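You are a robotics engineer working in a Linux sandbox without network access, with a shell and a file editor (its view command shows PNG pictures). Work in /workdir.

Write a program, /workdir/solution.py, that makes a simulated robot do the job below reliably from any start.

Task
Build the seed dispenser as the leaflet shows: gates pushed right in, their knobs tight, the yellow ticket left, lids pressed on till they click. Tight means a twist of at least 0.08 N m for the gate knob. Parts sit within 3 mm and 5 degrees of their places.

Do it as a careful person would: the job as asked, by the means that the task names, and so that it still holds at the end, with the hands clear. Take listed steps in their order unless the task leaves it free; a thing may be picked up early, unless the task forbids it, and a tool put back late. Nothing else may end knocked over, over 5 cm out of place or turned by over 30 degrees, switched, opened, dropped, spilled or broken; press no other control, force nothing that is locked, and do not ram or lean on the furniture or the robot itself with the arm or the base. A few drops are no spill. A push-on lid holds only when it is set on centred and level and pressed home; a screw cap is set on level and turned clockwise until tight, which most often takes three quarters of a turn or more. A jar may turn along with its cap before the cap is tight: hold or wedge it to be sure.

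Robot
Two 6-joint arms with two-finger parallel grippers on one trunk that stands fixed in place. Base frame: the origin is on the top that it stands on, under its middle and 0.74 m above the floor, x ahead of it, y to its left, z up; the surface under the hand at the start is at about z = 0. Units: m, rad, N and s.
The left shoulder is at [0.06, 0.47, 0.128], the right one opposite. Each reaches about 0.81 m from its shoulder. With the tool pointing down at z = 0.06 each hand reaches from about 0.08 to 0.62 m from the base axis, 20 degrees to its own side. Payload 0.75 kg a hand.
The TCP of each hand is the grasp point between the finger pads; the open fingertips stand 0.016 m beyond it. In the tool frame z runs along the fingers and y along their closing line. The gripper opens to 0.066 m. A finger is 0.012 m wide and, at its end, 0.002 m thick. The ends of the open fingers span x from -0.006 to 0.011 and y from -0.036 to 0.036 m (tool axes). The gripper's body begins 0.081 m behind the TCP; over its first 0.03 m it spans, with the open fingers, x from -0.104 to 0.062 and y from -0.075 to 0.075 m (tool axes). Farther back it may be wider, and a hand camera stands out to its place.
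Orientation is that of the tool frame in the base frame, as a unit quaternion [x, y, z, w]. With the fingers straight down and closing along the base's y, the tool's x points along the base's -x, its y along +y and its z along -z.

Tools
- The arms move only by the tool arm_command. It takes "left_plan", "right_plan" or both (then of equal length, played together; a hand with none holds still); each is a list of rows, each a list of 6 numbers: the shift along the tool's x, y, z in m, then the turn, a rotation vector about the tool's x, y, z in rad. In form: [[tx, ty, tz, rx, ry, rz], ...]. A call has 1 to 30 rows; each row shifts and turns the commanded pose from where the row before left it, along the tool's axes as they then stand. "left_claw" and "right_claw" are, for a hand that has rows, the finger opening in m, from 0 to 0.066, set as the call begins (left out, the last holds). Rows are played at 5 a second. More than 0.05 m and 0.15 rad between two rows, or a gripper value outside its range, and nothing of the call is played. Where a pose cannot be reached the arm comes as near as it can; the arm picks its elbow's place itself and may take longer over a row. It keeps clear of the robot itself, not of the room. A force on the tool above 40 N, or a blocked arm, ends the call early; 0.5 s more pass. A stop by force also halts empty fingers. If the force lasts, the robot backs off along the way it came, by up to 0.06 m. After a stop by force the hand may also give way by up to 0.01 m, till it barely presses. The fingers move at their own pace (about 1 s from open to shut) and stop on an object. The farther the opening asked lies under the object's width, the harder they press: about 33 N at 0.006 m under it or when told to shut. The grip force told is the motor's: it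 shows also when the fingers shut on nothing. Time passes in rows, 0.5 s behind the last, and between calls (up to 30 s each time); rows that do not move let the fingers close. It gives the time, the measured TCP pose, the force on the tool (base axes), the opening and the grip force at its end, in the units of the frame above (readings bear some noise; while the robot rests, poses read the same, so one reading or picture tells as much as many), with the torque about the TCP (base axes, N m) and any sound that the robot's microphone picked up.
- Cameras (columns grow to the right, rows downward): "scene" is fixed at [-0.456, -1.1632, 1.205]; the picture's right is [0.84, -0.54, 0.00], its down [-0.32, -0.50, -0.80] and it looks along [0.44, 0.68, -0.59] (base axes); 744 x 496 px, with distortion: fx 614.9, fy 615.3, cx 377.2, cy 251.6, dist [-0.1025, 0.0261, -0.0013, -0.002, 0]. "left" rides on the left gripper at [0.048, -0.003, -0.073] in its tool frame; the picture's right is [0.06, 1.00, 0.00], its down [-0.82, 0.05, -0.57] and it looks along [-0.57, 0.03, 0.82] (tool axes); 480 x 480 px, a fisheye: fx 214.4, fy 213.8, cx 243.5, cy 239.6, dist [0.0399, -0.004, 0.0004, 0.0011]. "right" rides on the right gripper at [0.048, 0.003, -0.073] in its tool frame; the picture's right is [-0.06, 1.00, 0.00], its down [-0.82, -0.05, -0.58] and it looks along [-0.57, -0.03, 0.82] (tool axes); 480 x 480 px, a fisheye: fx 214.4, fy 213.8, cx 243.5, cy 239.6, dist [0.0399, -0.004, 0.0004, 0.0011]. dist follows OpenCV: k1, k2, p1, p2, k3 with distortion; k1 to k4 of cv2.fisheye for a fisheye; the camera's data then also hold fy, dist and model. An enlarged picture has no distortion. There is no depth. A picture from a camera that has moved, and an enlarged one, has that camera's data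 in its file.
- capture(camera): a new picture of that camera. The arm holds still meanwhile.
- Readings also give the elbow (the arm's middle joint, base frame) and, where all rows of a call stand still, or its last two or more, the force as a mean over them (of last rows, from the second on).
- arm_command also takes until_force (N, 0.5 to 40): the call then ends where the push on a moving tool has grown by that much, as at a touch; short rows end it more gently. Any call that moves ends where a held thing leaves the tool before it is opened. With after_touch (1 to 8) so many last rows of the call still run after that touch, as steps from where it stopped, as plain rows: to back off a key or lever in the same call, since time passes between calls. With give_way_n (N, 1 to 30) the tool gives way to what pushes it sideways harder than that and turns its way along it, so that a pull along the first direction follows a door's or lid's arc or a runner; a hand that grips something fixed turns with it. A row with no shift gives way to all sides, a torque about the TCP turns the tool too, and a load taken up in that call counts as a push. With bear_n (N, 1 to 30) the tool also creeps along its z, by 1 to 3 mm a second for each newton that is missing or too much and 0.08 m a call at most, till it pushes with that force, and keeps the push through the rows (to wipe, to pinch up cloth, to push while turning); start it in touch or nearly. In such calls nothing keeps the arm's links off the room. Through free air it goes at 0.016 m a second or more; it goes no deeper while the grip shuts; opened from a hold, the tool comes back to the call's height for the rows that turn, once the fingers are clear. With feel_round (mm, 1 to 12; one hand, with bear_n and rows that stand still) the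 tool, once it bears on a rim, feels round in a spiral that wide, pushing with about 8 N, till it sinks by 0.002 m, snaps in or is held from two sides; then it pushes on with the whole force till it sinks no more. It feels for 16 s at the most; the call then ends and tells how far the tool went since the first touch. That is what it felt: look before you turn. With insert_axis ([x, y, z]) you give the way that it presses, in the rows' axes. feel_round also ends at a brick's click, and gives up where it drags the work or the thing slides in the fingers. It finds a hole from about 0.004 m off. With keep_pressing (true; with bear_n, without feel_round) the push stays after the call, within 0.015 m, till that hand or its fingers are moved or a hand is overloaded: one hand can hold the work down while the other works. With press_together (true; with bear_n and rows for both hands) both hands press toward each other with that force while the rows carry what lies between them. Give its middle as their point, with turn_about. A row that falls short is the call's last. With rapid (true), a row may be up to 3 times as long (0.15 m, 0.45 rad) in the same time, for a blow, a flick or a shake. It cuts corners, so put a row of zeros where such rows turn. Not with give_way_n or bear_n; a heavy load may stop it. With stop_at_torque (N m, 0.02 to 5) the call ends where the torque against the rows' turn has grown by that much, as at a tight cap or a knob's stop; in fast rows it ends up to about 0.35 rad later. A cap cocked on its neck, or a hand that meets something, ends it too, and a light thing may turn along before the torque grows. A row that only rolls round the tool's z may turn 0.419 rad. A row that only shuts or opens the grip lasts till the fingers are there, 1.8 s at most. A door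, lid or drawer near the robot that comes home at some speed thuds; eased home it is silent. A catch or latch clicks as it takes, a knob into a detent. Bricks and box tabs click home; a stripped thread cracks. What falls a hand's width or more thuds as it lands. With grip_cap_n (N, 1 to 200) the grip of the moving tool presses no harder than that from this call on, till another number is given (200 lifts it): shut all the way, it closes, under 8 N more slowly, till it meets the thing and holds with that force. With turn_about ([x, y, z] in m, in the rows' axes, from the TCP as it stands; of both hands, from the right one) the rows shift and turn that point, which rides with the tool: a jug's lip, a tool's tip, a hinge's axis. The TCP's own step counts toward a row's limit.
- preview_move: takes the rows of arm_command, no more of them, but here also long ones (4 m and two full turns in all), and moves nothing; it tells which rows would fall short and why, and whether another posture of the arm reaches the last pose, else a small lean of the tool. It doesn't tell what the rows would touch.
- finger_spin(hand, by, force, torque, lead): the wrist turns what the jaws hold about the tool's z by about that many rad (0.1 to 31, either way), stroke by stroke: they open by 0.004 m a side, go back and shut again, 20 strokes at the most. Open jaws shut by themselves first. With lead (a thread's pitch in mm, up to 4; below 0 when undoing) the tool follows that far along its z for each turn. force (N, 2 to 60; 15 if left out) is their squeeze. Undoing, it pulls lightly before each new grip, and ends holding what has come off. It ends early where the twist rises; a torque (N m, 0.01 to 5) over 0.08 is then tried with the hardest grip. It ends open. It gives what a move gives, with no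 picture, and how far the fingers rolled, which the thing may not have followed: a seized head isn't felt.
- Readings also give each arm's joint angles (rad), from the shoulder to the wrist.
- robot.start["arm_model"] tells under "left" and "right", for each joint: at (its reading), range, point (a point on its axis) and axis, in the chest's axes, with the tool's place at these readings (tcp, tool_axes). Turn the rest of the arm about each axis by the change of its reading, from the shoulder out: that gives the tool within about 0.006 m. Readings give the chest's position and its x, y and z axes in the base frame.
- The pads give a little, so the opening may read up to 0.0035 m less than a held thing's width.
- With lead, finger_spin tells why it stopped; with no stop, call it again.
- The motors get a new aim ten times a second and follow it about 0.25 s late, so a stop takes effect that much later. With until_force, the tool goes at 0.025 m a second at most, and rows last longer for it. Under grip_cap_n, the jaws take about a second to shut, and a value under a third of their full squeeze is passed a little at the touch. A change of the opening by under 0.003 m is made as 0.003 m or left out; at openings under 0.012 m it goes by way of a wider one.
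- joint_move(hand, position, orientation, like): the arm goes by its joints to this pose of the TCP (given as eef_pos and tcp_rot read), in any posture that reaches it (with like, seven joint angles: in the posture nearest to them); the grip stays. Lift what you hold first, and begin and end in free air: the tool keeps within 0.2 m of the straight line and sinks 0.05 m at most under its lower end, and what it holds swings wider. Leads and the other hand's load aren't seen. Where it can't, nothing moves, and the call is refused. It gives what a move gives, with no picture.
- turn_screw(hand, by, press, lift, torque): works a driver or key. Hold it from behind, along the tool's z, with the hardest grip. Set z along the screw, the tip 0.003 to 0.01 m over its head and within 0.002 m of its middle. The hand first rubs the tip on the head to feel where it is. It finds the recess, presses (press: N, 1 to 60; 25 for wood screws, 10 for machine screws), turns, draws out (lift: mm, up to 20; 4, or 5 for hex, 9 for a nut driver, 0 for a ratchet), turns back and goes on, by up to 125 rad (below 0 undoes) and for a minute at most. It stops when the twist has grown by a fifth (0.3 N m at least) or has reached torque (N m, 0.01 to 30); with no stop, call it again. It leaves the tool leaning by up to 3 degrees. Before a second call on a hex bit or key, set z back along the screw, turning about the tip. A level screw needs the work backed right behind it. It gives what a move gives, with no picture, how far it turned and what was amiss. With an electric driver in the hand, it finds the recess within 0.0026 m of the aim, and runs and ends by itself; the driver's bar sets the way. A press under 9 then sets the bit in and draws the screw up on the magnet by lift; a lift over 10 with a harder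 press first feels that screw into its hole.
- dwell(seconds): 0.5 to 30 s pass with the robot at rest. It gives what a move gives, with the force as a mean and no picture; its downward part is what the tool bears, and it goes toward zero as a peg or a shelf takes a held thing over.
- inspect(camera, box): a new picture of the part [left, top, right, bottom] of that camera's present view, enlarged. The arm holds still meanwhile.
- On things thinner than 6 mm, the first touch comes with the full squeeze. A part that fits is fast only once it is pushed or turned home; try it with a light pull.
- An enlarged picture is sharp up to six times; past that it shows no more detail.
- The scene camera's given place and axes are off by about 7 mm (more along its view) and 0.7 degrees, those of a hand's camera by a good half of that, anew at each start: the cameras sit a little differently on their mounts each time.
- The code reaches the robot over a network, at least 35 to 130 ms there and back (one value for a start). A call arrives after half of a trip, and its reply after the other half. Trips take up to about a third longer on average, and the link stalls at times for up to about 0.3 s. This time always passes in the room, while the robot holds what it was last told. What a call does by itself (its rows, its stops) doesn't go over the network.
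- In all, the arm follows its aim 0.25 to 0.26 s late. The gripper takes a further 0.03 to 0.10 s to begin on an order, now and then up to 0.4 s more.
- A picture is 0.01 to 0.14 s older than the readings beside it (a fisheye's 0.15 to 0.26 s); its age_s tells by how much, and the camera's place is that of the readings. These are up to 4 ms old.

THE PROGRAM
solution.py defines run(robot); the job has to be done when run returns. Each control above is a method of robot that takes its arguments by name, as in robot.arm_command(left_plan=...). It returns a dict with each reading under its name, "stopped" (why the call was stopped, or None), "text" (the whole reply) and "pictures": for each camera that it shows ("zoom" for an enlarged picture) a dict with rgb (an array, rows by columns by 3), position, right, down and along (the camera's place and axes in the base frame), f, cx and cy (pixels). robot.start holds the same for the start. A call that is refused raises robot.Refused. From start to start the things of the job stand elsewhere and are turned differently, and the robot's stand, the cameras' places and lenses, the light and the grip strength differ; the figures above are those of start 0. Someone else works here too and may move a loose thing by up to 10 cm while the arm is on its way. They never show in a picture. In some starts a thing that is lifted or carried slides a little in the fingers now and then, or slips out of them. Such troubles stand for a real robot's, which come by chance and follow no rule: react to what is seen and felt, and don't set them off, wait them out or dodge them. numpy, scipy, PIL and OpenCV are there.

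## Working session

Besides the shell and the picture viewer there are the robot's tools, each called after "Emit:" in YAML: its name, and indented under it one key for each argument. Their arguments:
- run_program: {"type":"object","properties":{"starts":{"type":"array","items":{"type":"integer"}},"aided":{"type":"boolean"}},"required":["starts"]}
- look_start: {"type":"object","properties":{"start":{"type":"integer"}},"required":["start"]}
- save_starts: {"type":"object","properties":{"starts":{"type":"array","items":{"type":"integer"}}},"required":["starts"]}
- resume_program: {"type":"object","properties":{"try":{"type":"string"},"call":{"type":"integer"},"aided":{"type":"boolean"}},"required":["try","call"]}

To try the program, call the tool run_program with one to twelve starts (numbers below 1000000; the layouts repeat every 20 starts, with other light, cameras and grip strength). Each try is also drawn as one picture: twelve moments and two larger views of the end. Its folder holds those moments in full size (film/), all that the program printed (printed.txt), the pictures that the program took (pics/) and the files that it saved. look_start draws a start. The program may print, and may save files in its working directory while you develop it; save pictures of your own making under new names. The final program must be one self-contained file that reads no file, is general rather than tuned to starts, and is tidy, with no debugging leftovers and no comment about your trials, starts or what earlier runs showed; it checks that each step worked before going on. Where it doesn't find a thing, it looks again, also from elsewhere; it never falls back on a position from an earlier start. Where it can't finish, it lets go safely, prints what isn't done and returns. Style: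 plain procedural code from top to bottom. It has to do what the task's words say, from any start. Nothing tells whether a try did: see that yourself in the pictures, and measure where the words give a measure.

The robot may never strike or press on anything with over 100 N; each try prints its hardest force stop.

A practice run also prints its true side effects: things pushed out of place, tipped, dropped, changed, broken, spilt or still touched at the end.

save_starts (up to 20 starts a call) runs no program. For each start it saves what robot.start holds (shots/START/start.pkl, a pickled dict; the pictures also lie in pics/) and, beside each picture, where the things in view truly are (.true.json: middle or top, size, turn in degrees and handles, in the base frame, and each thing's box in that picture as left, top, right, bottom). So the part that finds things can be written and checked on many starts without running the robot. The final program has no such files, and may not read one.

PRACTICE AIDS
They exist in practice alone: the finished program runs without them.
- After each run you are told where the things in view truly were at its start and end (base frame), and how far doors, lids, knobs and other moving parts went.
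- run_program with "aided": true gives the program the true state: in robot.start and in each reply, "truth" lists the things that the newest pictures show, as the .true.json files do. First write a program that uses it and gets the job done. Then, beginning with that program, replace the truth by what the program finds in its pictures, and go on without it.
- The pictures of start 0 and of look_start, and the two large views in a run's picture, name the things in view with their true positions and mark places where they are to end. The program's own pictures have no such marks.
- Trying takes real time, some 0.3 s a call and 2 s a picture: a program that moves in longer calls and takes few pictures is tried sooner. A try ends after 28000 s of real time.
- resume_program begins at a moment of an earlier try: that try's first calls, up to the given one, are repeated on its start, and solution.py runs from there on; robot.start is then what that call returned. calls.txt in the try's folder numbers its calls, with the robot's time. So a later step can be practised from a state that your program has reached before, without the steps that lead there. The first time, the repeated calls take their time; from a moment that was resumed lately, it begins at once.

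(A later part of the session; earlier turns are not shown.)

Emit:
run_program:
  starts: [0,2,3,4,5,6,7,8,9,10,11,12]

```text
start 0: the program ran to its end; ended at 272 s after 163 calls; force stops 0; side effects: none; picture: runs/030_start0/film.png
truly, at the start (base frame, m): dispenser foot middle [0.37, 0.15, 0.018], turned -90.0 degrees; bin bracket middle [0.219, 0.327, 0.024], turned -83.0 degrees; spill pan middle [0.371, 0.329, 0.009], turned 3.0 degrees; spill grid middle [0.535, 0.311, 0.007], turned -89.0 degrees; side panel middle [0.351, 0.528, 0.062], turned -90.0 degrees; spout housing middle [0.309, 0.002, 0.032], turned -99.0 degrees; slide gate middle [0.208, 0.193, 0.014], turned -90.0 degrees; seed hopper middle [0.413, -0.013, 0.058], turned -86.0 degrees; hopper pane middle [0.436, -0.228, 0.037], turned -75.0 degrees; chia price ticket middle [0.36, -0.249, 0.029], turned -75.0 degrees; side panel middle [0.351, 0.48, 0.062], turned -90.0 degrees; spout housing middle [0.301, -0.083, 0.032], turned -80.0 degrees; slide gate middle [0.213, 0.119, 0.014], turned -101.0 degrees; seed hopper middle [0.404, -0.105, 0.058], turned -93.0 degrees; hopper pane middle [0.475, -0.217, 0.037], turned -75.0 degrees; flax price ticket middle [0.399, -0.238, 0.029], turned -75.0 degrees
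truly, at the end (base frame, m): dispenser foot middle [0.37, 0.15, 0.018], turned -90.0 degrees; bin bracket middle [0.219, 0.327, 0.024], turned -83.0 degrees; spill pan middle [0.371, 0.329, 0.009], turned 3.0 degrees; spill grid middle [0.535, 0.311, 0.007], turned -89.0 degrees; side panel middle [0.351, 0.528, 0.062], turned -90.0 degrees; spout housing middle [0.309, 0.002, 0.032], turned -99.0 degrees; slide gate middle [0.208, 0.193, 0.014], turned -90.0 degrees; seed hopper middle [0.413, -0.013, 0.058], turned -86.0 degrees; hopper pane middle [0.436, -0.228, 0.037], turned -75.0 degrees; chia price ticket middle [0.36, -0.249, 0.029], turned -75.0 degrees; side panel middle [0.351, 0.48, 0.062], turned -90.0 degrees; spout housing middle [0.301, -0.083, 0.032], turned -80.0 degrees; slide gate middle [0.213, 0.119, 0.014], turned -101.0 degrees; seed hopper middle [0.404, -0.105, 0.058], turned -93.0 degrees; hopper pane middle [0.475, -0.217, 0.037], turned -75.0 degrees; flax price ticket middle [0.399, -0.238, 0.029], turned -75.0 degrees
[163] ENDED BY Trouble("can't find the knob")
[163] END mounted 0 real 350 cpu 34

start 2: the program ran to its end; ended at 1314 s after 959 calls; force stops 0; side effects: none; picture: runs/030_start2/film.png
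truly, at the start (base frame, m): dispenser foot middle [0.42, 0.1, 0.018], turned -90.0 degrees; bin bracket middle [0.217, 0.297, 0.024], turned -75.0 degrees; spill pan middle [0.413, 0.296, 0.009], turned -2.0 degrees; spill grid middle [0.569, 0.258, 0.007], turned -85.0 degrees; side panel middle [0.507, 0.441, 0.062], turned -95.0 degrees; spout housing middle [0.349, -0.063, 0.032], turned -82.0 degrees; slide gate middle [0.251, 0.133, 0.014], turned -74.0 degrees; seed hopper middle [0.453, -0.06, 0.058], turned -93.0 degrees; hopper pane middle [0.473, -0.278, 0.037], turned -77.0 degrees; chia price ticket middle [0.396, -0.296, 0.029], turned -77.0 degrees; side panel middle [0.503, 0.393, 0.062], turned -95.0 degrees; spout housing middle [0.352, -0.179, 0.032], turned -81.0 degrees; slide gate middle [0.264, 0.056, 0.014], turned -93.0 degrees; seed hopper middle [0.468, -0.144, 0.058], turned -80.0 degrees; flax price ticket middle [0.435, -0.287, 0.029], turned -77.0 degrees; gate knob middle [0.228, -0.232, 0.01], turned -113.0 degrees
truly, at the end (base frame, m): dispenser foot middle [0.42, 0.1, 0.018], turned -90.0 degrees; bin bracket middle [0.421, 0.1, 0.123], turned -90.0 degrees; spill pan middle [0.421, 0.099, 0.021], turned 90.0 degrees; spill grid middle [0.421, 0.099, 0.023], turned -90.0 degrees; side panel middle [0.42, 0.184, 0.068], turned -90.0 degrees; spout housing middle [0.416, 0.055, 0.125], turned -91.0 degrees; slide gate middle [0.394, 0.145, 0.147], turned -91.0 degrees; seed hopper middle [0.416, 0.145, 0.2], turned -91.0 degrees; hopper pane middle [0.398, 0.055, 0.217], turned -91.0 degrees; chia price ticket middle [0.395, -0.296, 0.029], turned -77.0 degrees; side panel middle [0.42, 0.016, 0.068], turned -90.0 degrees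; spout housing middle [0.416, 0.145, 0.125], turned -91.0 degrees; slide gate middle [0.393, 0.055, 0.147], turned -91.0 degrees; seed hopper middle [0.416, 0.054, 0.2], turned -91.0 degrees; hopper pane middle [0.511, -0.269, 0.037], turned -77.0 degrees; flax price ticket middle [0.434, -0.287, 0.029], turned -77.0 degrees
[315] spout: the fingers missed the spout
[932] pane: the pane is not in its place
[938] pane: no hand can take the pane
[944] pane: no hand can take the pane
[950] pane: no hand can take the pane
[956] pane: no hand can take the pane
[959] pane: no hand can take the pane
[959] ENDED BY Trouble('the pane could not be mounted')
[959] END mounted 13 real 1604 cpu 93

start 3: the program ran to its end; ended at 445 s after 341 calls; force stops 0; side effects: dsp grid is still touched; picture: runs/030_start3/film.png
truly, at the start (base frame, m): dispenser foot middle [0.423, 0.11, 0.018], turned -85.0 degrees; bin bracket middle [0.218, 0.288, 0.024], turned -95.0 degrees; spill pan middle [0.416, 0.289, 0.009], turned -4.0 degrees; spill grid middle [0.634, 0.26, 0.007], turned -87.0 degrees; side panel middle [0.46, 0.427, 0.062], turned -90.0 degrees; spout housing middle [0.387, -0.058, 0.032], turned -110.0 degrees; slide gate middle [0.272, 0.151, 0.014], turned -89.0 degrees; seed hopper middle [0.521, -0.053, 0.058], turned -107.0 degrees; hopper pane middle [0.487, -0.246, 0.037], turned -92.0 degrees; chia price ticket middle [0.408, -0.243, 0.029], turned -92.0 degrees; side panel middle [0.46, 0.379, 0.062], turned -90.0 degrees; spout housing middle [0.397, -0.154, 0.032], turned -101.0 degrees; slide gate middle [0.222, 0.083, 0.014], turned -99.0 degrees; seed hopper middle [0.508, -0.15, 0.058], turned -104.0 degrees; hopper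 pane middle [0.527, -0.248, 0.037], turned -92.0 degrees; flax price ticket middle [0.448, -0.245, 0.029], turned -92.0 degrees
truly, at the end (base frame, m): dispenser foot middle [0.423, 0.11, 0.018], turned -85.0 degrees; bin bracket middle [0.218, 0.288, 0.024], turned -95.0 degrees; spill pan middle [0.422, 0.11, 0.021], turned -85.0 degrees; spill grid middle [0.423, 0.111, 0.074], turned -84.0 degrees; side panel middle [0.415, 0.193, 0.068], turned -85.0 degrees; spout housing middle [0.387, -0.058, 0.032], turned -110.0 degrees; slide gate middle [0.272, 0.151, 0.014], turned -89.0 degrees; seed hopper middle [0.521, -0.053, 0.058], turned -107.0 degrees; hopper pane middle [0.487, -0.246, 0.037], turned -92.0 degrees; chia price ticket middle [0.408, -0.243, 0.029], turned -92.0 degrees; side panel middle [0.431, 0.026, 0.068], turned -85.0 degrees; spout housing middle [0.397, -0.154, 0.032], turned -101.0 degrees; slide gate middle [0.222, 0.083, 0.014], turned -99.0 degrees; seed hopper middle [0.508, -0.15, 0.058], turned -104.0 degrees; hopper pane middle [0.527, -0.248, 0.037], turned -92.0 degrees; flax price ticket middle [0.448, -0.245, 0.029], turned -92.0 degrees
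[173] pan: the pan is not in its place
[226] grid: the grid is not where it was
[311] grid: the grid is not in its place
[332] grid: the left arm has no free way
[335] grid: the left arm has no free way
[338] grid: the left arm has no free way
[341] grid: the left arm has no free way
[341] ENDED BY Trouble('the grid could not be mounted')
[341] END mounted 3 real 603 cpu 52

start 4: the program ran to its end; ended at 1907 s after 1042 calls; force stops 0; side effects: dsp knob1 is still touched; picture: runs/030_start4/film.png
truly, at the start (base frame, m): dispenser foot middle [0.421, 0.096, 0.018], turned -86.0 degrees; bin bracket middle [0.201, 0.285, 0.024], turned -73.0 degrees; spill pan middle [0.426, 0.278, 0.009], turned -3.0 degrees; spill grid middle [0.611, 0.258, 0.007], turned -102.0 degrees; side panel middle [0.441, 0.438, 0.062], turned -55.0 degrees; spout housing middle [0.372, -0.06, 0.032], turned -86.0 degrees; slide gate middle [0.244, 0.139, 0.014], turned -86.0 degrees; seed hopper middle [0.506, -0.075, 0.058], turned -87.0 degrees; hopper pane middle [0.471, -0.252, 0.037], turned -82.0 degrees; chia price ticket middle [0.393, -0.262, 0.029], turned -82.0 degrees; side panel middle [0.468, 0.399, 0.062], turned -55.0 degrees; spout housing middle [0.361, -0.158, 0.032], turned -87.0 degrees; slide gate middle [0.217, 0.069, 0.014], turned -103.0 degrees; seed hopper middle [0.488, -0.163, 0.058], turned -86.0 degrees; hopper pane middle [0.511, -0.246, 0.037], turned -82.0 degrees; flax price ticket middle [0.433, -0.257, 0.029], turned -82.0 degrees
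truly, at the end (base frame, m): dispenser foot middle [0.403, 0.074, 0.018], turned -69.0 degrees; bin bracket middle [0.403, 0.074, 0.123], turned -69.0 degrees; spill pan middle [0.403, 0.073, 0.021], turned 111.0 degrees; spill grid middle [0.403, 0.073, 0.023], turned -69.0 degrees; side panel middle [0.434, -0.005, 0.068], turned -69.0 degrees; spout housing middle [0.383, 0.114, 0.125], turned -69.0 degrees; slide gate middle [0.362, 0.107, 0.147], turned -70.0 degrees; seed hopper middle [0.506, -0.075, 0.058], turned -87.0 degrees; hopper pane middle [0.471, -0.252, 0.037], turned -82.0 degrees; chia price ticket middle [0.393, -0.262, 0.029], turned -82.0 degrees; side panel middle [0.373, 0.152, 0.068], turned -69.0 degrees; spout housing middle [0.415, 0.03, 0.125], turned -69.0 degrees; slide gate middle [0.386, 0.02, 0.147], turned -69.0 degrees; seed hopper middle [0.488, -0.163, 0.058], turned -86.0 degrees; hopper pane middle [0.511, -0.246, 0.037], turned -82.0 degrees; flax price ticket middle [0.433, -0.257, 0.029], turned -82.0 degrees
[522] knob: the knob has left the fingers
[634] knob: can't find the knob
[682] knob: the dispenser is not where it was
[802] knob: can't find the foot
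[922] knob: can't find the foot
[1042] knob: can't find the foot
[1042] ENDED BY Trouble('the knob could not be mounted')
[1042] END mounted 9 real 2348 cpu 304

start 5: the program ran to its end; ended at 1485 s after 1076 calls; force stops 0; side effects: none; picture: runs/030_start5/film.png
truly, at the start (base frame, m): dispenser foot middle [0.421, 0.096, 0.018], turned -93.0 degrees; bin bracket middle [0.251, 0.342, 0.024], turned -92.0 degrees; spill pan middle [0.408, 0.277, 0.009], turned -2.0 degrees; spill grid middle [0.586, 0.233, 0.007], turned -107.0 degrees; side panel middle [0.522, 0.418, 0.062], turned -94.0 degrees; spout housing middle [0.365, -0.07, 0.032], turned -73.0 degrees; slide gate middle [0.241, 0.158, 0.014], turned -69.0 degrees; seed hopper middle [0.49, -0.063, 0.058], turned -89.0 degrees; hopper pane middle [0.472, -0.247, 0.037], turned -95.0 degrees; chia price ticket middle [0.393, -0.239, 0.029], turned -95.0 degrees; side panel middle [0.518, 0.37, 0.062], turned -94.0 degrees; spout housing middle [0.382, -0.154, 0.032], turned -93.0 degrees; slide gate middle [0.281, 0.079, 0.014], turned -93.0 degrees; seed hopper middle [0.483, -0.158, 0.058], turned -88.0 degrees; hopper pane middle [0.511, -0.251, 0.037], turned -95.0 degrees; flax price ticket middle [0.433, -0.243, 0.029], turned -95.0 degrees
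truly, at the end (base frame, m): dispenser foot middle [0.421, 0.096, 0.018], turned -93.0 degrees; bin bracket middle [0.421, 0.095, 0.123], turned -93.0 degrees; spill pan middle [0.421, 0.095, 0.021], turned 87.0 degrees; spill grid middle [0.422, 0.095, 0.023], turned -93.0 degrees; side panel middle [0.417, 0.012, 0.068], turned -93.0 degrees; spout housing middle [0.414, 0.05, 0.125], turned -93.0 degrees; slide gate middle [0.396, 0.142, 0.147], turned -94.0 degrees; seed hopper middle [0.419, 0.141, 0.2], turned -94.0 degrees; hopper pane middle [0.398, 0.051, 0.217], turned -93.0 degrees; chia price ticket middle [0.38, 0.143, 0.257], turned -94.0 degrees; side panel middle [0.425, 0.18, 0.068], turned -93.0 degrees; spout housing middle [0.418, 0.141, 0.125], turned -94.0 degrees; slide gate middle [0.392, 0.051, 0.147], turned -93.0 degrees; seed hopper middle [0.415, 0.051, 0.2], turned -93.0 degrees; hopper pane middle [0.402, 0.142, 0.217], turned -94.0 degrees; flax price ticket middle [0.378, 0.053, 0.257], turned -93.0 degrees
[1050] ticket: the ticket is not in its place
[1056] ticket: no hand can take the ticket
[1062] ticket: no hand can take the ticket
[1068] ticket: no hand can take the ticket
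[1073] ticket: no hand can take the ticket
[1076] ticket: no hand can take the ticket
[1076] ENDED BY Trouble('the ticket could not be mounted')
[1076] END mounted 16 real 1818 cpu 109

start 6: the program ran to its end; ended at 1886 s after 1126 calls; force stops 0; side effects: none; picture: runs/030_start6/film.png
truly, at the start (base frame, m): dispenser foot middle [0.408, 0.106, 0.018], turned -90.0 degrees; bin bracket middle [0.214, 0.308, 0.024], turned -79.0 degrees; spill pan middle [0.374, 0.296, 0.009], turned -2.0 degrees; spill grid middle [0.565, 0.258, 0.007], turned -87.0 degrees; side panel middle [0.427, 0.453, 0.062], turned -85.0 degrees; spout housing middle [0.364, -0.074, 0.032], turned -89.0 degrees; slide gate middle [0.261, 0.144, 0.014], turned -94.0 degrees; seed hopper middle [0.489, -0.064, 0.058], turned -81.0 degrees; hopper pane middle [0.478, -0.273, 0.037], turned -86.0 degrees; chia price ticket middle [0.4, -0.278, 0.029], turned -86.0 degrees; side panel middle [0.432, 0.405, 0.062], turned -85.0 degrees; spout housing middle [0.355, -0.173, 0.032], turned -75.0 degrees; slide gate middle [0.268, 0.07, 0.014], turned -85.0 degrees; seed hopper middle [0.462, -0.166, 0.058], turned -72.0 degrees; hopper pane middle [0.518, -0.271, 0.037], turned -86.0 degrees; flax price ticket middle [0.44, -0.276, 0.029], turned -86.0 degrees
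truly, at the end (base frame, m): dispenser foot middle [0.408, 0.106, 0.018], turned -90.0 degrees; bin bracket middle [0.409, 0.106, 0.123], turned -90.0 degrees; spill pan middle [0.409, 0.106, 0.021], turned 90.0 degrees; spill grid middle [0.409, 0.106, 0.023], turned -90.0 degrees; side panel middle [0.408, 0.022, 0.068], turned -90.0 degrees; spout housing middle [0.404, 0.151, 0.125], turned -91.0 degrees; slide gate middle [0.381, 0.061, 0.147], turned -89.0 degrees; seed hopper middle [0.489, -0.064, 0.058], turned -81.0 degrees; hopper pane middle [0.478, -0.273, 0.037], turned -86.0 degrees; chia price ticket middle [0.4, -0.278, 0.029], turned -86.0 degrees; side panel middle [0.409, 0.19, 0.068], turned -90.0 degrees; spout housing middle [0.403, 0.061, 0.125], turned -89.0 degrees; slide gate middle [0.381, 0.152, 0.147], turned -92.0 degrees; seed hopper middle [0.257, 0.194, 0.029], turned 68.0 degrees; hopper pane middle [0.518, -0.271, 0.037], turned -86.0 degrees; flax price ticket middle [0.44, -0.276, 0.029], turned -86.0 degrees
[699] hopper: the hopper is not where it was
[740] hopper: the left arm was stopped: stopped in row 5 (left hand): the held thing left the tool; the commanded pose is now the measured one
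[838] hopper: can't find the hopper
[934] hopper: can't find the hopper
[1030] hopper: can't find the hopper
[1126] hopper: can't find the hopper
[1126] ENDED BY Trouble('the hopper could not be mounted')
[1126] END mounted 11 real 2199 cpu 292

start 7: the program ran to its end; ended at 1225 s after 844 calls; force stops 0; side effects: none; picture: runs/030_start7/film.png
truly, at the start (base frame, m): dispenser foot middle [0.416, 0.114, 0.018], turned -93.0 degrees; bin bracket middle [0.248, 0.326, 0.024], turned -82.0 degrees; spill pan middle [0.415, 0.282, 0.009], turned 0.0 degrees; spill grid middle [0.611, 0.245, 0.007], turned -84.0 degrees; side panel middle [0.496, 0.422, 0.062], turned -93.0 degrees; spout housing middle [0.374, -0.059, 0.032], turned -113.0 degrees; slide gate middle [0.233, 0.16, 0.014], turned -95.0 degrees; seed hopper middle [0.502, -0.045, 0.058], turned -83.0 degrees; hopper pane middle [0.514, -0.279, 0.037], turned -82.0 degrees; chia price ticket middle [0.436, -0.29, 0.029], turned -82.0 degrees; side panel middle [0.493, 0.374, 0.062], turned -93.0 degrees; spout housing middle [0.358, -0.176, 0.032], turned -94.0 degrees; slide gate middle [0.227, 0.085, 0.014], turned -79.0 degrees; seed hopper middle [0.499, -0.143, 0.058], turned -108.0 degrees; hopper pane middle [0.554, -0.273, 0.037], turned -82.0 degrees; flax price ticket middle [0.476, -0.285, 0.029], turned -82.0 degrees
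truly, at the end (base frame, m): dispenser foot middle [0.416, 0.114, 0.018], turned -93.0 degrees; bin bracket middle [0.416, 0.114, 0.123], turned -93.0 degrees; spill pan middle [0.416, 0.114, 0.021], turned 87.0 degrees; spill grid middle [0.416, 0.114, 0.023], turned -93.0 degrees; side panel middle [0.412, 0.03, 0.068], turned -93.0 degrees; spout housing middle [0.41, 0.068, 0.125], turned -93.0 degrees; slide gate middle [0.388, 0.069, 0.147], turned -92.0 degrees; seed hopper middle [0.54, 0.001, 0.058], turned -85.0 degrees; hopper pane middle [0.514, -0.279, 0.037], turned -82.0 degrees; chia price ticket middle [0.436, -0.29, 0.029], turned -82.0 degrees; side panel middle [0.42, 0.198, 0.068], turned -93.0 degrees; spout housing middle [0.413, 0.159, 0.125], turned -94.0 degrees; slide gate middle [0.391, 0.161, 0.147], turned -95.0 degrees; seed hopper middle [0.41, 0.068, 0.2], turned -93.0 degrees; hopper pane middle [0.554, -0.273, 0.037], turned -82.0 degrees; flax price ticket middle [0.476, -0.285, 0.029], turned -82.0 degrees
[223] grid: the grid is not in its place
[242] grid: the left arm has no free way
[824] hopper: the hopper is not where it was
[832] hopper: no hand can take the hopper
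[835] hopper: no hand can take the hopper
[838] hopper: no hand can take the hopper
[841] hopper: no hand can take the hopper
[844] hopper: no hand can take the hopper
[844] ENDED BY Trouble('the hopper could not be mounted')
[844] END mounted 12 real 1587 cpu 161

start 8: the program ran to its end; ended at 1439 s after 994 calls; force stops 0; side effects: none; picture: runs/030_start8/film.png
truly, at the start (base frame, m): dispenser foot middle [0.422, 0.113, 0.018], turned -89.0 degrees; bin bracket middle [0.238, 0.296, 0.024], turned -71.0 degrees; spill pan middle [0.426, 0.298, 0.009], turned -2.0 degrees; spill grid middle [0.601, 0.259, 0.007], turned -107.0 degrees; side panel middle [0.424, 0.463, 0.062], turned -91.0 degrees; spout housing middle [0.366, -0.041, 0.032], turned -86.0 degrees; slide gate middle [0.235, 0.147, 0.014], turned -90.0 degrees; seed hopper middle [0.463, -0.062, 0.058], turned -90.0 degrees; hopper pane middle [0.479, -0.27, 0.037], turned -73.0 degrees; chia price ticket middle [0.404, -0.292, 0.029], turned -73.0 degrees; side panel middle [0.423, 0.415, 0.062], turned -91.0 degrees; spout housing middle [0.369, -0.129, 0.032], turned -84.0 degrees; slide gate middle [0.249, 0.069, 0.014], turned -93.0 degrees; seed hopper middle [0.47, -0.142, 0.058], turned -83.0 degrees; hopper pane middle [0.518, -0.258, 0.037], turned -73.0 degrees; flax price ticket middle [0.442, -0.281, 0.029], turned -73.0 degrees
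truly, at the end (base frame, m): dispenser foot middle [0.422, 0.113, 0.018], turned -89.0 degrees; bin bracket middle [0.422, 0.113, 0.123], turned -89.0 degrees; spill pan middle [0.422, 0.113, 0.021], turned 91.0 degrees; spill grid middle [0.423, 0.112, 0.023], turned -89.0 degrees; side panel middle [0.423, 0.029, 0.068], turned -89.0 degrees; spout housing middle [0.418, 0.068, 0.125], turned -89.0 degrees; slide gate middle [0.395, 0.157, 0.147], turned -90.0 degrees; seed hopper middle [0.418, 0.157, 0.2], turned -89.0 degrees; hopper pane middle [0.401, 0.068, 0.217], turned -90.0 degrees; chia price ticket middle [0.401, -0.292, 0.029], turned -74.0 degrees; side panel middle [0.421, 0.197, 0.068], turned -89.0 degrees; spout housing middle [0.417, 0.157, 0.125], turned -89.0 degrees; slide gate middle [0.396, 0.067, 0.147], turned -88.0 degrees; seed hopper middle [0.419, 0.068, 0.2], turned -90.0 degrees; hopper pane middle [0.401, 0.158, 0.217], turned -90.0 degrees; flax price ticket middle [0.379, 0.068, 0.257], turned -90.0 degrees
[263] spout: the fingers missed the spout
[969] ticket: the ticket is not in its place
[975] ticket: no hand can take the ticket
[981] ticket: no hand can take the ticket
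[986] ticket: no hand can take the ticket
[991] ticket: no hand can take the ticket
[994] ticket: no hand can take the ticket
[994] ENDED BY Trouble('the ticket could not be mounted')
[994] END mounted 15 real 1743 cpu 106

start 9: the program ran to its end; ended at 326 s after 285 calls; force stops 0; side effects: none; picture: runs/030_start9/film.png
truly, at the start (base frame, m): dispenser foot middle [0.413, 0.157, 0.018], turned -92.0 degrees; bin bracket middle [0.259, 0.369, 0.024], turned -82.0 degrees; spill pan middle [0.412, 0.335, 0.009], turned -3.0 degrees; spill grid middle [0.623, 0.306, 0.007], turned -73.0 degrees; side panel middle [0.433, 0.514, 0.062], turned -92.0 degrees; spout housing middle [0.36, -0.014, 0.032], turned -90.0 degrees; slide gate middle [0.24, 0.193, 0.014], turned -91.0 degrees; seed hopper middle [0.483, -0.022, 0.058], turned -91.0 degrees; hopper pane middle [0.462, -0.212, 0.037], turned -66.0 degrees; chia price ticket middle [0.39, -0.245, 0.029], turned -66.0 degrees; side panel middle [0.431, 0.466, 0.062], turned -92.0 degrees; spout housing middle [0.354, -0.095, 0.032], turned -99.0 degrees; slide gate middle [0.24, 0.104, 0.014], turned -94.0 degrees; seed hopper middle [0.464, -0.097, 0.058], turned -90.0 degrees; hopper pane middle [0.498, -0.196, 0.037], turned -66.0 degrees; flax price ticket middle [0.426, -0.228, 0.029], turned -66.0 degrees
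truly, at the end (base frame, m): dispenser foot middle [0.413, 0.157, 0.018], turned -92.0 degrees; bin bracket middle [0.259, 0.369, 0.024], turned -82.0 degrees; spill pan middle [0.412, 0.335, 0.009], turned -3.0 degrees; spill grid middle [0.623, 0.306, 0.007], turned -73.0 degrees; side panel middle [0.437, 0.386, 0.024], turned -93.0 degrees; spout housing middle [0.36, -0.014, 0.032], turned -90.0 degrees; slide gate middle [0.24, 0.193, 0.014], turned -91.0 degrees; seed hopper middle [0.483, -0.022, 0.058], turned -91.0 degrees; hopper pane middle [0.462, -0.212, 0.037], turned -66.0 degrees; chia price ticket middle [0.39, -0.245, 0.029], turned -66.0 degrees; side panel middle [0.41, 0.073, 0.068], turned -92.0 degrees; spout housing middle [0.354, -0.095, 0.032], turned -99.0 degrees; slide gate middle [0.24, 0.104, 0.014], turned -94.0 degrees; seed hopper middle [0.464, -0.097, 0.058], turned -90.0 degrees; hopper pane middle [0.498, -0.196, 0.037], turned -66.0 degrees; flax price ticket middle [0.426, -0.228, 0.029], turned -66.0 degrees
[111] panel: the left arm was stopped: stopped in row 6 (left hand): the held thing left the tool; the commanded pose is now the measured one
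[189] panel: the panel is not where it was
[206] panel: the panel is not where it was
[234] panel: the panel is not where it was
[259] panel: the panel is not where it was
[285] panel: the panel is not where it was
[285] ENDED BY Trouble('the panel could not be mounted')
[285] END mounted 1 real 471 cpu 38

start 10: the program ran to its end; ended at 1538 s after 1081 calls; force stops 0; side effects: none; picture: runs/030_start10/film.png
truly, at the start (base frame, m): dispenser foot middle [0.368, 0.16, 0.018], turned -87.0 degrees; bin bracket middle [0.212, 0.401, 0.024], turned -98.0 degrees; spill pan middle [0.361, 0.344, 0.009], turned -3.0 degrees; spill grid middle [0.502, 0.356, 0.007], turned -94.0 degrees; side panel middle [0.465, 0.513, 0.062], turned -84.0 degrees; spout housing middle [0.306, -0.014, 0.032], turned -78.0 degrees; slide gate middle [0.19, 0.222, 0.014], turned -60.0 degrees; seed hopper middle [0.422, 0.01, 0.058], turned -87.0 degrees; hopper pane middle [0.369, -0.194, 0.037], turned -98.0 degrees; chia price ticket middle [0.291, -0.183, 0.029], turned -98.0 degrees; side panel middle [0.47, 0.465, 0.062], turned -84.0 degrees; spout housing middle [0.309, -0.094, 0.032], turned -90.0 degrees; slide gate middle [0.191, 0.123, 0.014], turned -90.0 degrees; seed hopper middle [0.427, -0.087, 0.058], turned -80.0 degrees; hopper pane middle [0.409, -0.199, 0.037], turned -98.0 degrees; flax price ticket middle [0.331, -0.189, 0.029], turned -98.0 degrees
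truly, at the end (base frame, m): dispenser foot middle [0.368, 0.16, 0.018], turned -87.0 degrees; bin bracket middle [0.368, 0.16, 0.123], turned -87.0 degrees; spill pan middle [0.369, 0.16, 0.021], turned -88.0 degrees; spill grid middle [0.369, 0.16, 0.023], turned -88.0 degrees; side panel middle [0.372, 0.076, 0.068], turned -87.0 degrees; spout housing middle [0.366, 0.115, 0.125], turned -87.0 degrees; slide gate middle [0.34, 0.203, 0.147], turned -88.0 degrees; seed hopper middle [0.366, 0.115, 0.2], turned -87.0 degrees; hopper pane middle [0.349, 0.114, 0.217], turned -87.0 degrees; chia price ticket middle [0.324, 0.203, 0.257], turned -88.0 degrees; side panel middle [0.365, 0.244, 0.068], turned -87.0 degrees; spout housing middle [0.362, 0.204, 0.125], turned -87.0 degrees; slide gate middle [0.344, 0.113, 0.147], turned -87.0 degrees; seed hopper middle [0.362, 0.205, 0.2], turned -88.0 degrees; hopper pane middle [0.345, 0.204, 0.217], turned -88.0 degrees; flax price ticket middle [0.328, 0.113, 0.257], turned -87.0 degrees
[1081] END mounted 19 real 1920 cpu 121

start 11: the program ran to its end; ended at 1758 s after 1119 calls; force stops 0; side effects: none; picture: runs/030_start11/film.png
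truly, at the start (base frame, m): dispenser foot middle [0.368, 0.146, 0.018], turned -94.0 degrees; bin bracket middle [0.224, 0.373, 0.024], turned -93.0 degrees; spill pan middle [0.373, 0.348, 0.009], turned -4.0 degrees; spill grid middle [0.574, 0.272, 0.007], turned -83.0 degrees; side panel middle [0.406, 0.505, 0.062], turned -53.0 degrees; spout housing middle [0.314, -0.009, 0.032], turned -100.0 degrees; slide gate middle [0.216, 0.175, 0.014], turned -86.0 degrees; seed hopper middle [0.427, -0.016, 0.058], turned -82.0 degrees; hopper pane middle [0.402, -0.202, 0.037], turned -65.0 degrees; chia price ticket middle [0.331, -0.236, 0.029], turned -65.0 degrees; side panel middle [0.435, 0.467, 0.062], turned -53.0 degrees; spout housing middle [0.308, -0.087, 0.032], turned -91.0 degrees; slide gate middle [0.217, 0.098, 0.014], turned -100.0 degrees; seed hopper middle [0.42, -0.097, 0.058], turned -91.0 degrees; hopper pane middle [0.438, -0.185, 0.037], turned -65.0 degrees; flax price ticket middle [0.367, -0.219, 0.029], turned -65.0 degrees
truly, at the end (base frame, m): dispenser foot middle [0.368, 0.146, 0.018], turned -94.0 degrees; bin bracket middle [0.369, 0.146, 0.123], turned -94.0 degrees; spill pan middle [0.369, 0.145, 0.021], turned -94.0 degrees; spill grid middle [0.37, 0.144, 0.023], turned -94.0 degrees; side panel middle [0.362, 0.062, 0.068], turned -94.0 degrees; spout housing middle [0.36, 0.101, 0.125], turned -94.0 degrees; slide gate middle [0.338, 0.102, 0.147], turned -93.0 degrees; seed hopper middle [0.361, 0.101, 0.2], turned -94.0 degrees; hopper pane middle [0.343, 0.102, 0.217], turned -94.0 degrees; chia price ticket middle [0.33, 0.194, 0.257], turned -93.0 degrees; side panel middle [0.375, 0.229, 0.068], turned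 -94.0 degrees; spout housing middle [0.367, 0.191, 0.125], turned -94.0 degrees; slide gate middle [0.345, 0.193, 0.147], turned -95.0 degrees; seed hopper middle [0.368, 0.191, 0.2], turned -94.0 degrees; hopper pane middle [0.35, 0.192, 0.217], turned -94.0 degrees; flax price ticket middle [0.323, 0.104, 0.257], turned -94.0 degrees
[209] pan: the pan is not where it was
[374] spout: the fingers missed the spout
[391] spout: the fingers missed the spout
[408] spout: the fingers missed the spout
[1095] lid: no hand can take the lid
[1101] lid: no hand can take the lid
[1106] lid: no hand can take the lid
[1111] lid: no hand can take the lid
[1116] lid: no hand can take the lid
[1119] lid: no hand can take the lid
[1119] ENDED BY Trouble('the lid could not be mounted')
[1119] END mounted 18 real 2233 cpu 288

start 12: the program ran to its end; ended at 1562 s after 1107 calls; force stops 0; side effects: none; picture: runs/030_start12/film.png
truly, at the start (base frame, m): dispenser foot middle [0.409, 0.139, 0.018], turned -94.0 degrees; bin bracket middle [0.224, 0.367, 0.024], turned -104.0 degrees; spill pan middle [0.419, 0.362, 0.009], turned -8.0 degrees; spill grid middle [0.651, 0.27, 0.007], turned -66.0 degrees; side panel middle [0.5, 0.516, 0.062], turned -75.0 degrees; spout housing middle [0.368, -0.015, 0.032], turned -79.0 degrees; slide gate middle [0.26, 0.189, 0.014], turned -116.0 degrees; seed hopper middle [0.478, -0.014, 0.058], turned -84.0 degrees; hopper pane middle [0.453, -0.213, 0.037], turned -65.0 degrees; chia price ticket middle [0.381, -0.245, 0.029], turned -65.0 degrees; side panel middle [0.512, 0.47, 0.062], turned -75.0 degrees; spout housing middle [0.363, -0.113, 0.032], turned -89.0 degrees; slide gate middle [0.247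, 0.104, 0.014], turned -96.0 degrees; seed hopper middle [0.458, -0.097, 0.058], turned -94.0 degrees; hopper pane middle [0.489, -0.196, 0.037], turned -65.0 degrees; flax price ticket middle [0.418, -0.229, 0.029], turned -65.0 degrees
truly, at the end (base frame, m): dispenser foot middle [0.409, 0.139, 0.018], turned -94.0 degrees; bin bracket middle [0.408, 0.139, 0.123], turned -94.0 degrees; spill pan middle [0.409, 0.139, 0.021], turned 86.0 degrees; spill grid middle [0.41, 0.138, 0.023], turned -94.0 degrees; side panel middle [0.403, 0.055, 0.068], turned -94.0 degrees; spout housing middle [0.4, 0.095, 0.125], turned -94.0 degrees; slide gate middle [0.385, 0.186, 0.147], turned -94.0 degrees; seed hopper middle [0.407, 0.185, 0.2], turned -94.0 degrees; hopper pane middle [0.383, 0.096, 0.217], turned 85.0 degrees; chia price ticket middle [0.37, 0.187, 0.257], turned -94.0 degrees; side panel middle [0.415, 0.223, 0.068], turned -94.0 degrees; spout housing middle [0.407, 0.185, 0.125], turned -94.0 degrees; slide gate middle [0.378, 0.096, 0.147], turned -93.0 degrees; seed hopper middle [0.4, 0.095, 0.2], turned -95.0 degrees; hopper pane middle [0.39, 0.186, 0.217], turned 86.0 degrees; flax price ticket middle [0.361, 0.099, 0.257], turned -95.0 degrees
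[143] pan: the pan is not where it was
[229] grid: the grid is not in its place
[249] grid: the left arm has no free way
[1107] END mounted 19 real 1949 cpu 127
```

```bash
cd /workdir; du -sh runs/030_start10; echo == 0; grep -E "knob|guesses" runs/030_start0/log.txt | sed -n '11,24p' | cut -c1-190; echo == LOOKs after release; for s in 2 3 4 5 6 7 8 10 11 12; do grep -B1 -E "CHECKPOINT done|not in its place" runs/030_start$s/log.txt | grep LOOK | sed "s/^/$s /"; done | sed -E 's/ [0-9]+s\]   LOOK//' | sort -k3,3 -s | awk '{$1=$1};1' | grep -E "pan |grid|pane |ticket|lid" | cut -c1-110
```

```text
377M	runs/030_start10
== 0
[52 65s]   guesses ['0.53/1.0@406,-234,15', '0.40/0.9@408,-236,19', '0.32/1.0@366,-245,15', '0.31/1.0@448,-223,14', '0.30/1.0@428,-229,14', '0.28/1.0@369,-252,21']
[55 70s]   guesses ['0.76/1.0@160,-70,11', '0.70/1.0@185,42,-8', '0.70/0.9@185,42,-9', '0.37/1.0@190,67,-9', '0.33/1.0@139,-74,11', '0.24/1.0@156,-44,10']
[59 73s]   guesses ['0.66/1.0@222,-178,0']
[60 73s]   accept #61 r knob 1 m=0.73 n=114 d [ 0.   0.   0.6  0.3 -0.5  0. ] sd [30.1 30.1  1.2  0.2  0.2 15. ]
[60 73s] SEARCH ['knob 1', 'knob 2'] [ 163. -100.    0.] left ['knob 2']
[62 76s]   guesses ['0.82/1.0@79,-68,10', '0.82/1.0@79,-68,-19']
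[62 76s] SEARCH ['knob 2'] [ 163. -100.    0.] left ['knob 2']
[64 80s]   guesses ['0.78/1.0@80,-67,-9', '0.78/1.0@80,-67,20']
[64 80s] SEARCH ['knob 2'] [  33. -100.    0.] left ['knob 2']
[66 83s]   guesses []
[66 83s] SEARCH ['knob 2'] [ 163. -230.    0.] left ['knob 2']
[68 88s]   guesses []
[68 88s] SEARCH ['knob 2'] [163.  30.   0.] left ['knob 2']
[70 91s]   guesses ['0.28/0.8@264,-34,0', '0.28/0.8@264,-34,29', '0.28/0.8@264,-34,-30', '0.50/0.2@415,-50,20', '0.50/0.2@415,-50,-9', '0.76/0.1@293,-46,-19']
== LOOKs after release
2 [243 grid True go 0.9 aside [ 0.3 -0. 0. ] turn [ 0.2 -0.7 -0. ]
3 [311 grid True go 10.8 aside [0.9 0.3 0. ] turn [ 1.2 -7.2 1. ]
4 [227 grid True go 0.1 aside [0.7 0.1 0. ] turn [-0.3 -0.1 0. ]
5 [249 grid True go -0.1 aside [0.8 0.1 0. ] turn [0. 0.2 0.1]
6 [227 grid True go 1.8 aside [-0.5 -0.4 0. ] turn [ 0.7 -1.1 0.6]
7 [223 grid True go -0.4 aside [4.2 1.3 0. ] turn [ 1.3 -0.3 0.3]
7 [271 grid True go 1.8 aside [-0.3 -0.4 0. ] turn [ 1.3 -1. -0.5]
8 [215 grid True go 0.1 aside [0.6 0.1 0. ] turn [-0.2 0.2 -0.1]
10 [244 grid True go 0.8 aside [-0.1 -0.1 0. ] turn [ 0.5 -0. -0.2]
11 [292 grid True go 0.0 aside [ 0.4 -0.3 0. ] turn [ 0.7 -1. 0.4]
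12 [229 grid True go 2.1 aside [-1.1 -1.9 0. ] turn [ 0.1 -0.9 0. ]
12 [278 grid True go 1.3 aside [-0.4 -0.7 0. ] turn [ 0.5 -0.8 0.5]
10 [1039 lid 1 True go 1.4 aside [-0. 0.3 0. ] turn [ 1.2 0.1 -0.6]
10 [1081 lid 2 True go 1.6 aside [0.1 0.2 0. ] turn [ 1.2 0.4 -0.3]
11 [1095 lid 1 True go 0.4 aside [0.5 0.6 0. ] turn [-0.1 -0.6 -0. ]
12 [1066 lid 1 True go 1.4 aside [ 0.6 -0.2 0. ] turn [ 0.8 -0.4 0. ]
12 [1107 lid 2 True go 0.6 aside [0.5 0.2 0. ] turn [-0.3 -0.7 -0. ]
2 [188 pan True go 0.9 aside [ 0.1 -0.5 0. ] turn [ 0.1 -0.4 0.1]
3 [173 pan True go 1.1 aside [3. 2.6 0. ] turn [-0.1 -2.7 -0.8]
3 [221 pan True go -0.4 aside [-1.4 0.3 0. ] turn [-0.2 0.7 -0.1]
4 [186 pan True go 1.4 aside [-1.2 0.4 0. ] turn [ 0.4 -0.4 0.1]
5 [191 pan True go 0.2 aside [-0.1 -0.5 0. ] turn [-0. -0.4 0. ]
6 [189 pan True go 0.9 aside [-0.4 -2.5 0. ] turn [ 0.2 -0.7 0.3]
7 [185 pan True go 0.3 aside [-0.3 0.4 0. ] turn [ 0.1 -0.5 0. ]
8 [175 pan True go 0.9 aside [-0.7 -0.4 0. ] turn [ 0.5 -0.5 0.1]
10 [206 pan True go -1.2 aside [1. 0.2 0. ] turn [-0.3 0.3 -0.1]
11 [254 pan True go 0.8 aside [-0.1 -0.3 0. ] turn [ 0.2 -0.2 -0.2]
12 [190 pan True go 0.9 aside [0.1 0.2 0. ] turn [ 0.2 -0.5 0.1]
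2 [932 pane 1 True go -2.3 aside [3.2 0.1 0. ] turn [-0. -0.2 0. ]
5 [889 pane 1 True go 0.7 aside [ 0.3 -0.2 0. ] turn [ 0.1 -0.1 -0.3]
5 [941 pane 2 True go 0.8 aside [0.3 0.2 0. ] turn [-0. -0.1 -0.4]
8 [864 pane 1 True go 0.4 aside [0.1 0.3 0. ] turn [-0. -0.3 0. ]
8 [917 pane 2 True go 0.6 aside [-0.3 0.1 0. ] turn [-0. -0. -0.2]
10 [836 pane 1 True go 0.9 aside [-0.2 -0. 0. ] turn [ 0.1 -0.1 -0.1]
10 [888 pane 2 True go 0.9 aside [-0.1 0. 0. ] turn [ 0. -0.1 -0.2]
11 [893 pane 1 True go 0.1 aside [0.1 0.2 0. ] turn [ 0.2 -0.3 0. ]
11 [947 pane 2 True go 0.8 aside [-0.1 -0.2 0. ] turn [ 0.1 -0.1 0.3]
12 [863 pane 1 True go 0.6 aside [-0. -0. 0.] turn [-0. -0.2 -0.1]
12 [916 pane 2 True go 0.8 aside [-0.3 -0.4 0. ] turn [ 0.1 -0. -0.1]
5 [995 ticket 2 True go 0.8 aside [0.4 1.2 0. ] turn [0.1 2.5 0.2]
5 [1050 ticket 1 True go 0.3 aside [ 0.4 -0.6 0. ] turn [-0.1 -3.6 0.4]
8 [969 ticket 2 True go -0.0 aside [0.3 0.5 0. ] turn [ 0.1 -3.7 0.2]
10 [940 ticket 2 True go 0.5 aside [0.2 0.5 0. ] turn [-0.2 1.7 -0. ]
10 [994 ticket 1 True go 0.2 aside [-0.1 0.5 0. ] turn [0.4 2.7 0.2]
11 [1000 ticket 2 True go -0.2 aside [-0.3 0.4 0. ] turn [ 0. -1.4 -0.2]
11 [1052 ticket 1 True go 0.3 aside [0.1 0.4 0. ] turn [ 0. -0.1 0.2]
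12 [968 ticket 2 True go 0.1 aside [0.2 0.5 0. ] turn [-0. 0.3 -0.1]
12 [1020 ticket 1 True go 0.3 aside [-0. -0.7 0. ] turn [-0.4 0.3 -0.5]
```

```bash
cd /workdir; for s in 2 3 4 5 6 7 8 9 10 11 12; do grep -E "SHIFTED" runs/030_start$s/log.txt | sed "s/^/$s /"; done | cut -c1-100 | awk '{$1=$1};1' | head -90
```

```text
3 [281 363s] SHIFTED grid [-3.9 -0.2 3.6 -0.2 0.7 0.1]
3 [290 370s] SHIFTED grid [ 0.1 0. 0. 0.3 -2.3 -0. ]
3 [311 388s] SHIFTED grid [ 2.5 0.4 0.8 1. -6.8 1.1]
6 [181 216s] SHIFTED pan [-0.4 0.7 -6.5 0.7 1.3 0.1]
6 [204 252s] SHIFTED grid [-0.5 0.6 -1.8 1.1 0.3 0.1]
7 [484 614s] SHIFTED gate 2 [ 0.6 0.4 -1.7 0.7 0.1 -0. ]
10 [257 316s] SHIFTED bracket [ 10.7 -0. -2.5 -0. -17.5 0.1]
10 [261 327s] SHIFTED bracket [ 2.4 -0. 2.6 -0.3 -11.8 0.1]
10 [1014 1450s] SHIFTED lid 1 [-2.4 0.2 1. 0.7 -2. 0.1]
11 [1016 1481s] SHIFTED ticket 1 [ 0.4 -4.5 -0.7 -6.4 -0.4 -0.5]
12 [1088 1542s] SHIFTED lid 2 [-0.6 0.5 2.2 0.9 -0.3 0.1]
```

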